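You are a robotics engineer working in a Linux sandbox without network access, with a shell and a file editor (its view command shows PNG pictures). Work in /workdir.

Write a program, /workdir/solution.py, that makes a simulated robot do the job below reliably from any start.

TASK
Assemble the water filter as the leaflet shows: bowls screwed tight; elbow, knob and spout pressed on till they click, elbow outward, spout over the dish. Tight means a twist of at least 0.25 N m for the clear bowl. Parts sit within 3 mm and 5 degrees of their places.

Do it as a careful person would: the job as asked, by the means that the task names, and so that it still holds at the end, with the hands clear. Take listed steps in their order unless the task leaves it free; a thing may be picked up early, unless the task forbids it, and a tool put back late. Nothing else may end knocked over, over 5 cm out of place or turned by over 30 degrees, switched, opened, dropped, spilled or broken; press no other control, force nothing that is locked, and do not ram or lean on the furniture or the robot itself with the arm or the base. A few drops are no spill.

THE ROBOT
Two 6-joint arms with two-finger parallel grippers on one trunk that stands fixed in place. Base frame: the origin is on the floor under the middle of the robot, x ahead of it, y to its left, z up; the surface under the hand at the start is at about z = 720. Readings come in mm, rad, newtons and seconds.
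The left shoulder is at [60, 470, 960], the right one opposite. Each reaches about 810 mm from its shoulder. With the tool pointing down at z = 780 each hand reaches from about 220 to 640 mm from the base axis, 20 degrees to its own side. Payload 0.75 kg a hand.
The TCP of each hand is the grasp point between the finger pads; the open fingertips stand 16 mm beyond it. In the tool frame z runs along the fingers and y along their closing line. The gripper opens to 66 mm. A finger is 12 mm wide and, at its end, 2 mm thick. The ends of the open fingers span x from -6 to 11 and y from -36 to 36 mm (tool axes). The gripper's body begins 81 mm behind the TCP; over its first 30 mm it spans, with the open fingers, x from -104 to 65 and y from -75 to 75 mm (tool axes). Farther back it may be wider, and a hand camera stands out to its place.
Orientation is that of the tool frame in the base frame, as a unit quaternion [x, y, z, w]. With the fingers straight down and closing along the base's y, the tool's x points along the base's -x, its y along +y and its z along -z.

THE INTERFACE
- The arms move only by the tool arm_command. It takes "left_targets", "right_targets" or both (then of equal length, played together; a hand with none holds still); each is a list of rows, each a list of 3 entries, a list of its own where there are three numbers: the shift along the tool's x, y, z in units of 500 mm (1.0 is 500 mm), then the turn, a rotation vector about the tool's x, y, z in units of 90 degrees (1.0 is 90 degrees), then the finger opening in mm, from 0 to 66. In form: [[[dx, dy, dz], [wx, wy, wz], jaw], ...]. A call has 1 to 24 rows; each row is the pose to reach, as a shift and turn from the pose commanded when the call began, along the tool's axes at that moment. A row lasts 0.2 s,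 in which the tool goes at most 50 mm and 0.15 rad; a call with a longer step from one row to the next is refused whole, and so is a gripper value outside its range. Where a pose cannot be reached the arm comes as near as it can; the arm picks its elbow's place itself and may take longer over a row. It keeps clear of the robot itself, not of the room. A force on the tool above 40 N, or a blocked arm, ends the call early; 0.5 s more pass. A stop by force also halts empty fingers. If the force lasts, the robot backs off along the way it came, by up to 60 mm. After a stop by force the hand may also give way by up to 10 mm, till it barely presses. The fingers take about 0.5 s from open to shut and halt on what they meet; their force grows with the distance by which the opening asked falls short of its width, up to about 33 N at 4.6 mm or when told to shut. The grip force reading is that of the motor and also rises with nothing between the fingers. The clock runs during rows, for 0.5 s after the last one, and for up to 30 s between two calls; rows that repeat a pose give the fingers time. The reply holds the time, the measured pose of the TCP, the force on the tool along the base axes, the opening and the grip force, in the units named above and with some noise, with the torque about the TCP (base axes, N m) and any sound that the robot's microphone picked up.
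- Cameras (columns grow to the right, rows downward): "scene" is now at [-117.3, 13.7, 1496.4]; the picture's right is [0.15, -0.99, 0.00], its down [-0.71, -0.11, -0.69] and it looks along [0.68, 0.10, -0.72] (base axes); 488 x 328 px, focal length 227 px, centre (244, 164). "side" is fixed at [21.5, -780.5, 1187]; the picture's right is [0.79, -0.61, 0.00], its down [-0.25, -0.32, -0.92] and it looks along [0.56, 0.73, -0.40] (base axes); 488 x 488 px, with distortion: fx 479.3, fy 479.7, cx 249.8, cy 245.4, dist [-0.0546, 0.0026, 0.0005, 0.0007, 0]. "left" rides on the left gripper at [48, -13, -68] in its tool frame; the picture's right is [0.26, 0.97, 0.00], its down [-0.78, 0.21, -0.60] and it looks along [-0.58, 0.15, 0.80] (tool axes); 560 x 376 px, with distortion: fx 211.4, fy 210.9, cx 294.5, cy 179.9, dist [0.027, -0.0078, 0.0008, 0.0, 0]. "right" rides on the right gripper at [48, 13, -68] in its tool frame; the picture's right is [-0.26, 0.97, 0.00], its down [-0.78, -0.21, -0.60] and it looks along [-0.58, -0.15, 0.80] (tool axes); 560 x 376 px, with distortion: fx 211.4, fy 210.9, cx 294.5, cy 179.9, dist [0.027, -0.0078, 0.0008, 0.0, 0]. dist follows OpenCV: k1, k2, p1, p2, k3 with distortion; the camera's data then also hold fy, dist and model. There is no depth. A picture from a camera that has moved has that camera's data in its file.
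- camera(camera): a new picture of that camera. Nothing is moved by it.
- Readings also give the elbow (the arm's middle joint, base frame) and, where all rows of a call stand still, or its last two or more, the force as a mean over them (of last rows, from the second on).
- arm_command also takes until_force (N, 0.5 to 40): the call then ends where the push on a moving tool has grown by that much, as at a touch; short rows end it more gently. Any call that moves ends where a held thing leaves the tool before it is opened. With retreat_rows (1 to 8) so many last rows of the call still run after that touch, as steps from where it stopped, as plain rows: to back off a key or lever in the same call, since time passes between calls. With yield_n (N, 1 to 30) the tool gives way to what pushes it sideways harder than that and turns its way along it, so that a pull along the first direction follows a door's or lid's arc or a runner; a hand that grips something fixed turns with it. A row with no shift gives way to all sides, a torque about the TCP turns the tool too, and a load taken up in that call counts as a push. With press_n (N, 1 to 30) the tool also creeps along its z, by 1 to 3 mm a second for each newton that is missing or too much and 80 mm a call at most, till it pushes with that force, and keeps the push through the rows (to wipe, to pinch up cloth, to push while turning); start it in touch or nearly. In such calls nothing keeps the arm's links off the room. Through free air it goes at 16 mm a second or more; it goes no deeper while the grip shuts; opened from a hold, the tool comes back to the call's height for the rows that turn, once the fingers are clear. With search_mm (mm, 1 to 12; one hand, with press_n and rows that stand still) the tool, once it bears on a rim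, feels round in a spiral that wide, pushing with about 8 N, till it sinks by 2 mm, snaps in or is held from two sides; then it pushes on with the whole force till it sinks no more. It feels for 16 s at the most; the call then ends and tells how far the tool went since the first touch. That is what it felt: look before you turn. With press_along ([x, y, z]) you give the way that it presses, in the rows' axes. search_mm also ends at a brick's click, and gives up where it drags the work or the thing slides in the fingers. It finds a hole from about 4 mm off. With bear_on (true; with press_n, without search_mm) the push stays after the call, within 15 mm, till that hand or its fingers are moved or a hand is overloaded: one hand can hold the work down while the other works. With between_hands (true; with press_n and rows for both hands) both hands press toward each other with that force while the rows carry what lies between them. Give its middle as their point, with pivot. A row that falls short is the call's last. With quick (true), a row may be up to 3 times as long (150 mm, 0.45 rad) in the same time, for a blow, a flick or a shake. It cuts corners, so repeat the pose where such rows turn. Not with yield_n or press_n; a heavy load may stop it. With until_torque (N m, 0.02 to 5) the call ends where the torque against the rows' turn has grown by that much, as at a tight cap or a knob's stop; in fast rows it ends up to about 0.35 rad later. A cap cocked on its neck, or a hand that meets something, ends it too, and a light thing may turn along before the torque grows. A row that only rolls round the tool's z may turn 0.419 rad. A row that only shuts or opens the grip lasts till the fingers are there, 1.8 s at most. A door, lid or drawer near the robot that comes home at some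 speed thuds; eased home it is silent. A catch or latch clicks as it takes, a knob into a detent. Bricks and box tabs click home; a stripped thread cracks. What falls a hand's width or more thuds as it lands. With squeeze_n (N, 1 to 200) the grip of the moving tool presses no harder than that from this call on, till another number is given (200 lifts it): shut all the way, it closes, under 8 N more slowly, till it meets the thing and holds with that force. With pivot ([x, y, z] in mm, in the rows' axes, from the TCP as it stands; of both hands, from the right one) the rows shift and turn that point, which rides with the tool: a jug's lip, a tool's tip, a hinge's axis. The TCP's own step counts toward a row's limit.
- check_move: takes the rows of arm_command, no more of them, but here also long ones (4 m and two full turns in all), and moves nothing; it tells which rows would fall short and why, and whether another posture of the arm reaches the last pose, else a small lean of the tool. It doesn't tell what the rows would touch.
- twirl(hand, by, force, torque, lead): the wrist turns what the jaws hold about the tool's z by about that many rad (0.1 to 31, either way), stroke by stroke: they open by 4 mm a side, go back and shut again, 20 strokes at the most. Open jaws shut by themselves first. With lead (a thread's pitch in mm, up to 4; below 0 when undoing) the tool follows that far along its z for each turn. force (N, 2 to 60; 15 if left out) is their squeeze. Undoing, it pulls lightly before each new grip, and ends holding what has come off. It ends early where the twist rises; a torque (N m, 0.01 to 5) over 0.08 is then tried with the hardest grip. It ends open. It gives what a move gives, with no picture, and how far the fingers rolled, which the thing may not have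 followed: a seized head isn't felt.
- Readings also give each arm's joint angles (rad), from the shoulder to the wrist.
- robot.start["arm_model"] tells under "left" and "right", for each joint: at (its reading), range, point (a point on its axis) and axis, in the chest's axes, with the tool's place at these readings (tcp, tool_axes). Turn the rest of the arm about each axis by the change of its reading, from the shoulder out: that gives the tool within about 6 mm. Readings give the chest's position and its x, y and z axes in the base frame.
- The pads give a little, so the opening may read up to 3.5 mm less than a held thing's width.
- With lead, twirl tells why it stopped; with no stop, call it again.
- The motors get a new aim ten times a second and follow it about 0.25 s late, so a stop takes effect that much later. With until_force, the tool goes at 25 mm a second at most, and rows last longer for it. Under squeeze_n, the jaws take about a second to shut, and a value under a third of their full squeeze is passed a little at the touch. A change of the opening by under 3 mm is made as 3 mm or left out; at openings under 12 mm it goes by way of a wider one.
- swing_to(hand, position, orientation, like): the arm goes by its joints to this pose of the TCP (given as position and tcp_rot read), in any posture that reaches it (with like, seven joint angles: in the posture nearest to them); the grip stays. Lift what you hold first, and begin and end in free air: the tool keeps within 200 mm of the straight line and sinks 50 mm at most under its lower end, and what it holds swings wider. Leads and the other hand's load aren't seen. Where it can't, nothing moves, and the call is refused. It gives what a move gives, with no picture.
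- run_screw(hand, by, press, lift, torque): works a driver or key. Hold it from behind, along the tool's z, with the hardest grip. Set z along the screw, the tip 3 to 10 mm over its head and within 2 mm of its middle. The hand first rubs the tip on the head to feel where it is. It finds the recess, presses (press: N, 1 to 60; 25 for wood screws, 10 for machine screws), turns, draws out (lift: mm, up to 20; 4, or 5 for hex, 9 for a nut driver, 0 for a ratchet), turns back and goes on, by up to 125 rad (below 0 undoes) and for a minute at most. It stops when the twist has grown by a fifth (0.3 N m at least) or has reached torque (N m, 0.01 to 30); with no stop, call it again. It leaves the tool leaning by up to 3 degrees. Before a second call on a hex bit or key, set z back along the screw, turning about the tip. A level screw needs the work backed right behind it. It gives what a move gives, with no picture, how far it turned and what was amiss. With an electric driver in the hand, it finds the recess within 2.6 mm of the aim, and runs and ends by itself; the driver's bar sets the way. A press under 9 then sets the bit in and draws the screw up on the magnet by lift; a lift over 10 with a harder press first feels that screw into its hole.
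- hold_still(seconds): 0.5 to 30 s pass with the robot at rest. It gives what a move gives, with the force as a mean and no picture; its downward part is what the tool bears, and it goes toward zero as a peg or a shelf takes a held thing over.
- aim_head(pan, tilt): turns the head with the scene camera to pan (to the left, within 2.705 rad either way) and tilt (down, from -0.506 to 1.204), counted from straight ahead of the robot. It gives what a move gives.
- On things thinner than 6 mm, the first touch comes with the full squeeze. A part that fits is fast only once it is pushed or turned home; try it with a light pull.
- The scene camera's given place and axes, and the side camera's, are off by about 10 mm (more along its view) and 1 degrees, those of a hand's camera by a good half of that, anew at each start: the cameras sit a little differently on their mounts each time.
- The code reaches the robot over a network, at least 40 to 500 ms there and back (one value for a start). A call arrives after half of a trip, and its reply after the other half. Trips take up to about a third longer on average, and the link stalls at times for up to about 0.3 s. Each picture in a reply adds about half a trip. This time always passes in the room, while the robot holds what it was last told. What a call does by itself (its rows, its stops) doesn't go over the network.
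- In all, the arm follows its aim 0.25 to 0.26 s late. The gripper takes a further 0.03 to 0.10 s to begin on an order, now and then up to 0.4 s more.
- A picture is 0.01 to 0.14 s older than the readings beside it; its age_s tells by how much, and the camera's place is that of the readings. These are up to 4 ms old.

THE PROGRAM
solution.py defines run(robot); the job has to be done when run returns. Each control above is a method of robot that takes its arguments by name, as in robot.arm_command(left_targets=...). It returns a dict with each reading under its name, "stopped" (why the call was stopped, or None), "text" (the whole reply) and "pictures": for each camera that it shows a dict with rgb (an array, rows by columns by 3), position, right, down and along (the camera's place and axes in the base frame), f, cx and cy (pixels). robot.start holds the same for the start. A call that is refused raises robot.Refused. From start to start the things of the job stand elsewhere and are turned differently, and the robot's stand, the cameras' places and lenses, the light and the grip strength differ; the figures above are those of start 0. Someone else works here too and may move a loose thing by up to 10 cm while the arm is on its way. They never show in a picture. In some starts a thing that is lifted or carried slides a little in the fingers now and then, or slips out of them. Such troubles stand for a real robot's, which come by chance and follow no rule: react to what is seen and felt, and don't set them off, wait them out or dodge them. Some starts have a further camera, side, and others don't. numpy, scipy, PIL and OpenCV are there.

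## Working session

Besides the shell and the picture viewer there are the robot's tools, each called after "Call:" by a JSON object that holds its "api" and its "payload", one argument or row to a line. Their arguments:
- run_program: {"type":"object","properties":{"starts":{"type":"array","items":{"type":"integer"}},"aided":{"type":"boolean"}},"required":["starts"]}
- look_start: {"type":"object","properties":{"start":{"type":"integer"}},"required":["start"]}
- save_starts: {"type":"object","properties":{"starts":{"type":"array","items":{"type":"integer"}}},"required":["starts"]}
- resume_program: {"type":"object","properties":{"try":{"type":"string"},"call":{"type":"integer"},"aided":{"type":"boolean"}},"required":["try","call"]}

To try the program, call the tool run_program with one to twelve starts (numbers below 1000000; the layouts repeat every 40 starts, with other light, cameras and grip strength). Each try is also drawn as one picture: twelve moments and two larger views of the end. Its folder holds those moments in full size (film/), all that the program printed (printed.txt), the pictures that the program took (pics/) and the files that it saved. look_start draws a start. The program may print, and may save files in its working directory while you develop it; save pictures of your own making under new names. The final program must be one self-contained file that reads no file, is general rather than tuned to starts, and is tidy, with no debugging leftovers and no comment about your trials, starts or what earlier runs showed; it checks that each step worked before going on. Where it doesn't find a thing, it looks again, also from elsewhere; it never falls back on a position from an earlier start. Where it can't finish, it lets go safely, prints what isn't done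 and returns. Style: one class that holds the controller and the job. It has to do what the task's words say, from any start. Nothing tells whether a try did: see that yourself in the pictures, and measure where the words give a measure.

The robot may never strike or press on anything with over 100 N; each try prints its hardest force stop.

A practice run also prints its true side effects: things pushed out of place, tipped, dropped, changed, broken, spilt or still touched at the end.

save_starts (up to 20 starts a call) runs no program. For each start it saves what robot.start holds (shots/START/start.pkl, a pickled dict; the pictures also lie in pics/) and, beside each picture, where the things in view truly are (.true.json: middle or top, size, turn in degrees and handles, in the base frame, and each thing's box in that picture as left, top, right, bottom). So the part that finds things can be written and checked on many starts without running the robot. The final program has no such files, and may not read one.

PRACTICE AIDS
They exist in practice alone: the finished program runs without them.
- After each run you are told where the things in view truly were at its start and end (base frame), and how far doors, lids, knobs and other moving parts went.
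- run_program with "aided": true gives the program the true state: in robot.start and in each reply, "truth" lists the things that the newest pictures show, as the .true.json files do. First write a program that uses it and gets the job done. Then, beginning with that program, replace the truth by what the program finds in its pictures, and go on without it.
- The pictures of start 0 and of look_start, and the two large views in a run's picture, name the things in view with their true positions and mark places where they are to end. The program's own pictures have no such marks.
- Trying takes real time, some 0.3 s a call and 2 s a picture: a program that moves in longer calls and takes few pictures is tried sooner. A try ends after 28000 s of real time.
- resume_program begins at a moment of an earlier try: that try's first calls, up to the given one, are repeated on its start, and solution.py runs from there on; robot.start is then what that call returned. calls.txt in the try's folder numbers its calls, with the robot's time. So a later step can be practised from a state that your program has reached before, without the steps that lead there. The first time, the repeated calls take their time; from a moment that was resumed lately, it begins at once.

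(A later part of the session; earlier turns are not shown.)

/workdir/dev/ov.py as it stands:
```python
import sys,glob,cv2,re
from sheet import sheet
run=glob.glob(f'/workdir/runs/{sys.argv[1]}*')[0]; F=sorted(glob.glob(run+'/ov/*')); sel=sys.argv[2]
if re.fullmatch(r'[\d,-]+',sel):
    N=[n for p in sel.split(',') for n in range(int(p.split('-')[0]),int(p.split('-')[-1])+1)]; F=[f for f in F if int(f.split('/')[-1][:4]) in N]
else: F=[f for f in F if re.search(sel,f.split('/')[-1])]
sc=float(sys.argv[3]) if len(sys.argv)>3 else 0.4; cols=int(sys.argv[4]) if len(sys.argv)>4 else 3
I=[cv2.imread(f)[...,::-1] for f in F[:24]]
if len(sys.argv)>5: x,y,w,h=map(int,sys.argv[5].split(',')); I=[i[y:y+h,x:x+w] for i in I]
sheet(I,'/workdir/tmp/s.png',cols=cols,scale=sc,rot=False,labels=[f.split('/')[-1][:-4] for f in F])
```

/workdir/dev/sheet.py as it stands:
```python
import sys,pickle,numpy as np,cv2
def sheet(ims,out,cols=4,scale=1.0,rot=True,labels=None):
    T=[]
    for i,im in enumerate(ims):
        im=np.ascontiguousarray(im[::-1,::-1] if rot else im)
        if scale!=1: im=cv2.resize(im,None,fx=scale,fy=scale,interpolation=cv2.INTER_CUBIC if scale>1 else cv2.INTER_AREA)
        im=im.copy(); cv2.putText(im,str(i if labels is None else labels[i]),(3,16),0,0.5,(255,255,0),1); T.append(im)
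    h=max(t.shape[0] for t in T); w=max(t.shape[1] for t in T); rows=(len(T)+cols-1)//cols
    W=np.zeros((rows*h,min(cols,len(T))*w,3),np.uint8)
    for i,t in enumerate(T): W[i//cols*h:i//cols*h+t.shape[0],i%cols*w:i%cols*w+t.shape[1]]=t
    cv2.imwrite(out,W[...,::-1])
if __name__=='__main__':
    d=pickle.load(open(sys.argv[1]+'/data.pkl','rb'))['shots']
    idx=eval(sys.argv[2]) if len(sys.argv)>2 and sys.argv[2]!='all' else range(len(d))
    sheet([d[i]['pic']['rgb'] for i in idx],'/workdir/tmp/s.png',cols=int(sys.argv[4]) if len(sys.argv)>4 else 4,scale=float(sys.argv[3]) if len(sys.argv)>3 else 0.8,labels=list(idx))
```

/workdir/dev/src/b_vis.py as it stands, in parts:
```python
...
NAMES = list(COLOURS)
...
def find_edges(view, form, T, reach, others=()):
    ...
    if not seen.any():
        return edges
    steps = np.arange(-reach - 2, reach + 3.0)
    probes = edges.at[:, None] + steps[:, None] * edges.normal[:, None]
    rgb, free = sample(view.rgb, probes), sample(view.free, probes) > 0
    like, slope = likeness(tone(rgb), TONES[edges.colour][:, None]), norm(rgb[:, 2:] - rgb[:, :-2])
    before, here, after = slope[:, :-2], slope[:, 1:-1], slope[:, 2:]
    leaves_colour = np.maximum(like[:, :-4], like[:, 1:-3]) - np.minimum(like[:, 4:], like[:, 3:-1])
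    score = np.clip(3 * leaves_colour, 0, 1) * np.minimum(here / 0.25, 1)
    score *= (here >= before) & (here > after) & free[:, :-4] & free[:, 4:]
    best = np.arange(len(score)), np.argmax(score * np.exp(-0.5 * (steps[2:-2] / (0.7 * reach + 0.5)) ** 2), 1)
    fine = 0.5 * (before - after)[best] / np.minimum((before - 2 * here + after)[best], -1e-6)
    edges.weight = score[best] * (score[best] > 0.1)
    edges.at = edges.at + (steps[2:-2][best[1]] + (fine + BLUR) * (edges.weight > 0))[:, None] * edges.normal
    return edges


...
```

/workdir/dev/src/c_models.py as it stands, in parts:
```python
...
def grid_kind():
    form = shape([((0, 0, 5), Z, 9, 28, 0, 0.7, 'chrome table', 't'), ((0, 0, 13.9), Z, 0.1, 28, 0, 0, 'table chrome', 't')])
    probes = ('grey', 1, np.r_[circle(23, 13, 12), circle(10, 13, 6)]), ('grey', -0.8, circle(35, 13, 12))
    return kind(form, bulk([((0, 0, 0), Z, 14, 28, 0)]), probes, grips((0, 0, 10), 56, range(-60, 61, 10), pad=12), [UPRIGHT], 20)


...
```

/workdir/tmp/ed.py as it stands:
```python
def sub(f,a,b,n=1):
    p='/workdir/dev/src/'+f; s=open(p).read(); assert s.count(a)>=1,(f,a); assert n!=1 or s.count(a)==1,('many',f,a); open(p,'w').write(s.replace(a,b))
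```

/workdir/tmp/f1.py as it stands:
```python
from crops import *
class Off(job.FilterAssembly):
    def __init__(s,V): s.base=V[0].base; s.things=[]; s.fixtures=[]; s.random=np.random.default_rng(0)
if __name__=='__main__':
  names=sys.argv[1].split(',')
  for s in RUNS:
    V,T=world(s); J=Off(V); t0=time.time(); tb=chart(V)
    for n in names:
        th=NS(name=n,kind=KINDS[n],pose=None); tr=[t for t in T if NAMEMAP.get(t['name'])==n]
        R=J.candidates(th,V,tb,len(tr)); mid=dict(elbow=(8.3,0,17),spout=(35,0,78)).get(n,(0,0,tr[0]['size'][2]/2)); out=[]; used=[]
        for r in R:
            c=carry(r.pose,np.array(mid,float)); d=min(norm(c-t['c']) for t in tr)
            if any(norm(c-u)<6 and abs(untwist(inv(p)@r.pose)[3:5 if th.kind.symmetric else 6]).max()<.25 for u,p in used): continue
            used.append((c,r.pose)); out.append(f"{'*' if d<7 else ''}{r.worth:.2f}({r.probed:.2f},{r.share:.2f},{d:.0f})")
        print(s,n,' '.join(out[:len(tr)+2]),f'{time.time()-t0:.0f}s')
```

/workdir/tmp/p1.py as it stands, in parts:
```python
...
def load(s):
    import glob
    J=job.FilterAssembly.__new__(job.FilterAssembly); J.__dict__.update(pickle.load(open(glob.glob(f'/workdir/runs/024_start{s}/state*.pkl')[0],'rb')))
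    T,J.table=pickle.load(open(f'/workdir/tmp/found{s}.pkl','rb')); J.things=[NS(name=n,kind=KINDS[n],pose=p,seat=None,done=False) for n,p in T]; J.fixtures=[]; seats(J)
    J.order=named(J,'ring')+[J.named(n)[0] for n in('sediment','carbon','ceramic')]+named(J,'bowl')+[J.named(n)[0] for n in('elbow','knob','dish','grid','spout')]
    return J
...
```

```bash
cd /workdir
grep -hE "held|base " runs/026_start{99,67,77}/log.txt | grep -v "base \[" | cut -c1-100 | head -40; cat tmp/f2.py
```

```text
#3 base 1.39 [376.0 52.0 720.0 0.00 0.00 -0.05]
#104 held ring 0.85 45 [-1.44 -0.16 -0.88 0.35 0.60 0.18] [3.2]
#106 held ring 0.60 32 [0.12 -0.13 -0.22 -0.14 0.05 0.00] [3.2]
#106 base 0.84 70 [0.40 0.15 -0.27 -0.15 -0.04 -0.06]
#116 base 0.96 95 [-0.00 -0.12 -0.01 -0.06 -0.07 0.03]
#125 held sediment 0.86 57 [-0.96 -3.0 1.04 -1.87 0.40 0.04] [38.2]
#128 held sediment 0.92 61 [0.45 0.74 0.02 0.40 -0.26 -0.00] [38.2]
#128 base 0.99 71 [0.08 -0.43 0.24 0.00 -0.01 0.11]
#133 candle tcp [3.1 131.2 109.1] load [1.63 0.61 -1.25 0.25 -0.19 -104.1] F [-1.30 0.80 1.40] M [-0
#137 base 0.97 102 [-0.15 0.18 0.32 0.04 -0.02 -0.01]
#3 base 1.36 [364.0 0.00 720.0 0.00 0.00 0.00]
#105 held ring 0.86 54 [-1.39 0.29 -0.23 0.31 -1.57 -0.23] [3.4]
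#107 held ring 0.67 43 [0.15 0.20 0.21 0.09 1.30 -0.02] [3.4]
#107 base 0.93 155 [0.36 -0.23 0.25 0.04 -0.36 -0.01]
#119 base 0.91 164 [0.49 0.08 -0.15 0.17 -0.34 -0.11]
#128 held sediment 0.92 116 [1.00 -0.13 0.20 0.02 -0.24 -0.02] [35.7]
#130 held sediment 0.76 96 [-0.21 -0.10 -0.45 -0.10 0.36 0.00] [35.7]
#130 base 0.93 117 [-0.51 0.12 0.51 0.08 -0.12 -0.04]
#136 candle tcp [0.54 131.8 112.6] load [1.12 -2.53 -0.37 -0.18 -1.95 -44.9] F [0.00 -1.00 1.30] M [
#140 base 0.94 77 [0.13 -0.03 0.57 0.03 -0.17 -0.01]
#150 held bowl 0.61 122 [-0.80 0.78 -1.93 0.81 -0.21 0.02] [49.8]
#153 held bowl 0.62 124 [0.13 -0.17 0.29 0.06 -0.10 0.07] [49.8]
#153 base 0.94 99 [0.57 -0.52 -0.16 0.06 -0.11 0.16]
#172 search tcp [-5.8 128.1 121.1] load [0.34 -0.36 8.5 0.20 -1.38 29.8] F [-1.10 -1.20 1.10] M [0.0
#176 base 0.97 88 [0.18 0.16 -0.07 0.17 -0.13 -0.22]
#178 base 0.97 112 [-0.57 0.51 0.71 0.06 -0.10 -0.09]
#3 base 1.42 [436.0 56.0 720.0 0.00 0.00 0.00]
#105 held knob 0.92 34 [-1.09 -1.07 0.12 0.19 -0.89 -0.05] [25.6]
#107 held knob 0.94 34 [-0.12 0.01 0.30 0.08 0.02 -0.01] [25.6]
#107 base 0.95 125 [0.71 0.08 -0.51 0.29 -0.23 0.13]
#114 search tcp [-25.4 -112.0 46.4] load [-0.42 -0.27 -1.24 1.35 -0.57 14.6] F [0.10 0.10 3.0] M [0.
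#120 base 0.90 147 [-0.64 -0.65 -0.16 0.35 -0.05 -0.00]
#130 held dish 0.93 101 [-0.15 -0.17 -0.48 0.60 -0.15 0.00] [54.4]
#132 held dish 0.81 88 [0.15 0.06 0.04 0.08 -0.35 0.00] [54.4]
#132 base 0.69 71 [0.42 -0.40 -0.14 -0.16 0.06 -0.24]
#143 base 0.89 90 [-3.6 -0.71 0.09 0.03 -0.06 -0.66]
#152 held grid 0.47 34 [0.85 -0.55 -0.38 -0.24 -0.63 -0.02] [54.4]
#154 held grid 0.24 18 [-1.59 0.81 1.89 -0.38 -0.76 -0.02] [54.4]
#154 base 0.84 58 [0.36 0.22 0.10 -0.11 0.04 -0.17]
#165 base 0.91 71 [1.43 -1.53 0.18 -0.03 -0.01 0.35]
from f1 import *
from multiprocessing import Pool
def one(s):
    V,T=world(s); J=Off(V); t0=time.time(); tb=chart(V); J.table=table_top(tb); log={}
    J.note=lambda *w,**k: log.setdefault(w[1],[]).append(w[2:5])
    J.things=[NS(name=n,kind=KINDS[n],pose=None,done=False) for n in list(KINDS)+['ring','bowl']*2]
    J.locate(J.things,V,tb); out=f'{s} {time.time()-t0:.0f}s table {np.r_[J.table.min(0),J.table.max(0)]-np.tile(J.base[:2,3],2)}'
    for th in J.things:
        n=th.name
        if th.pose is None: out+=f' | {n} MISSING'; continue
        w=log[n].pop(0); tr=[t for t in T if NAMEMAP.get(t['name'],t['name'])==n]
        if not tr: out+=f' | {n} {w[2]:.2f} {untwist(inv(J.base)@th.pose)[[0,1,2,5]]*[1,1,1,57]}'; continue
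        mid=dict(elbow=(8.3,0,17),spout=(35,0,78),leaflet=(25,0,162)).get(n,(0,0,tr[0]['size'][2]/2)); d=min((carry(th.pose,np.array(mid,float))-t['c'] for t in tr),key=norm)
        if norm(d)>5 or w[0]<0.9 or n=='leaflet': out+=f' | {n} {w[0]:.2f},{w[1]:.2f},{w[2]:.2f} {d.round()}'
    pickle.dump(([(t.name,t.pose) for t in J.things],J.table),open(f'/workdir/tmp/found{s}.pkl','wb'))
    return out
if __name__=='__main__':
    np.set_printoptions(precision=0)
    for o in Pool(2).imap(one,[int(a) for a in sys.argv[1:]] or RUNS): print(o)
```

```bash
cd /workdir && python3 dev/ov.py 026_start77 '01(4[5-9]|5.|6[0-5])_(close|held|pic)' 0.9 3 330,280,460,400
```

```text
(no output)
```

View /workdir/tmp/s.png

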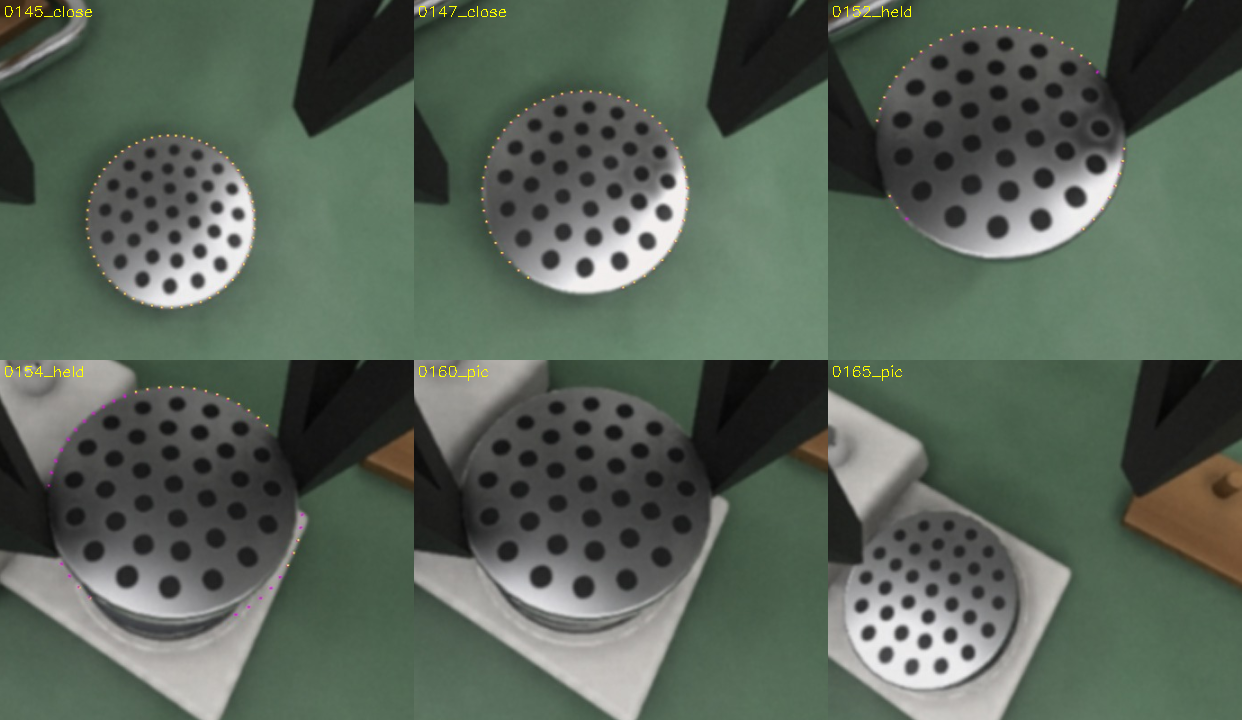

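```bash
cd /workdir && python3 - <<'E'
import sys; sys.path.insert(0,'tmp')
from ed import sub
sub('b_vis.py','''    score = np.clip(3 * leaves_colour, 0, 1) * np.minimum(here / 0.25, 1)
''','''    mirrors = edges.colour[:, None] == NAMES.index('chrome')
    score = np.clip(3 * leaves_colour, 0.3 * mirrors, 1) * np.minimum(here / 0.25, 1)
''')
sub('c_models.py',"""[((0, 0, 5), Z, 9, 28, 0, 0.7, 'chrome table', 't'), ((0, 0, 13.9), Z, 0.1, 28, 0, 0, 'table chrome', 't')]""","""[((0, 0, 5), Z, 9, 28, 0, 0.3, 'table chrome', 't')]""")
E
python3 dev/build.py; cd tmp; sed -i 's/s.fixtures=\[\]/s.unseen=[]/; s/J.fixtures=\[\]/J.unseen=[]/' f1.py p1.py; grep -n fixtures f1.py; time python3 f2.py
```

```text
1340 lines
49 14s table [-192. -680.  464.  676.] | leaflet 1.62,1.58,0.86 [ 0. -1.  1.] | stand 0.73 [  95. -326.    1.   -0.] | rack 0.60 [-111.   37.    2. -178.] | dish 0.83,0.67,0.51 [-2.  2. -3.]
50 15s table [-187. -678.  501.  678.] | leaflet 1.70,1.61,0.92 [2. 1. 2.] | stand 0.79 [  96. -325.    2.   -0.] | rack 0.67 [-111.   39.    1.   -1.] | dish 0.88,0.62,0.59 [ 1.  1. -2.]
58 14s table [-188. -612.  460.  676.] | leaflet 1.78,1.64,0.99 [ 3.  1. -1.] | stand 0.89 [  95. -326.    2.   -0.] | rack 0.56 [-113.   38.    2.  179.] | dish 0.86,0.70,0.52 [-1.  3. -2.]
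61 15s table [-190. -680.  462.  664.] | leaflet 1.66,1.60,0.89 [-0.  1.  2.] | stand 0.81 [  96. -326.    0.   -0.] | rack 0.60 [-112.   39.    2.    0.]
71 14s table [-191. -682.  515.  681.] | leaflet 1.69,1.56,0.94 [-0.  2.  2.] | stand 0.88 [  96. -325.    1.   -0.] | rack 0.66 [-112.   38.    0. -179.]
40 14s table [-193. -682.  415.  674.] | leaflet 1.72,1.69,0.91 [-2. -4.  3.] | stand 0.74 [  96. -328.    0.   -0.] | rack 0.72 [-110.   39.    0.    0.] | dish 0.88,0.65,0.57 [-3.  0. -1.]
43 14s table [-192. -685.  515.  679.] | leaflet 1.71,1.52,0.98 [ 1. -1.  1.] | stand 0.80 [  95. -326.    1.   -0.] | rack 0.74 [-111.   39.    1.  178.]
59 15s table [-186. -683.  520.  667.] | leaflet 1.73,1.66,0.93 [1. 3. 2.] | stand 0.81 [  96. -327.    4.   -0.] | rack 0.74 [-109.   41.    0.    0.] | elbow 1.17,0.87,0.77 [ 3. -2. -4.] | dish 0.83,0.66,0.51 [ 4. -0. -1.] | spout 1.04,0.65,0.74 [ 7. -1.  1.]
55 15s table [-189. -682.  511.  676.] | leaflet 1.62,1.35,0.99 [ 5.  0. -0.] | stand 0.88 [  95. -326.    1.   -0.] | rack 0.69 [-110.   41.    1.   -1.] | dish 0.90,0.67,0.58 [-0.  1. -3.] | spout 1.17,0.75,0.82 [ 1.  1. -5.]
44 15s table [-195. -618.  465.  682.] | leaflet 1.67,1.59,0.90 [3. 4. 1.] | stand 0.89 [  96. -327.    2.   -0.] | rack 0.68 [-110.   38.    1. -179.] | dish 0.82,0.65,0.51 [ 1. -0. -3.]
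78 14s table [-186. -610.  506.  678.] | leaflet 1.76,1.66,0.97 [ 5. -1. -1.] | stand 0.90 [  96. -326.    0.    0.] | rack 0.70 [-110.   38.    0.    0.] | bowl 0.84,0.79,0.46 [ 3. -2. -1.]
69 15s table [-197. -679.  467.  673.] | leaflet 1.65,1.57,0.89 [-1.  4.  2.] | stand 0.79 [  95. -326.    1.   -0.] | rack 0.66 [-110.   37.    1.    0.] | sediment 1.17,0.92,0.73 [-7.  2. -2.] | bowl 1.23,0.88,0.81 [-5.  3. -2.] | spout 1.19,0.71,0.86 [ 7.  1. -6.] | bowl 1.20,0.97,0.73 [-6.  0. -1.] | bowl 0.91,0.75,0.54 [-7.  4.  1.]
real	1m29.358s
user	2m53.585s
sys	0m0.363s
```

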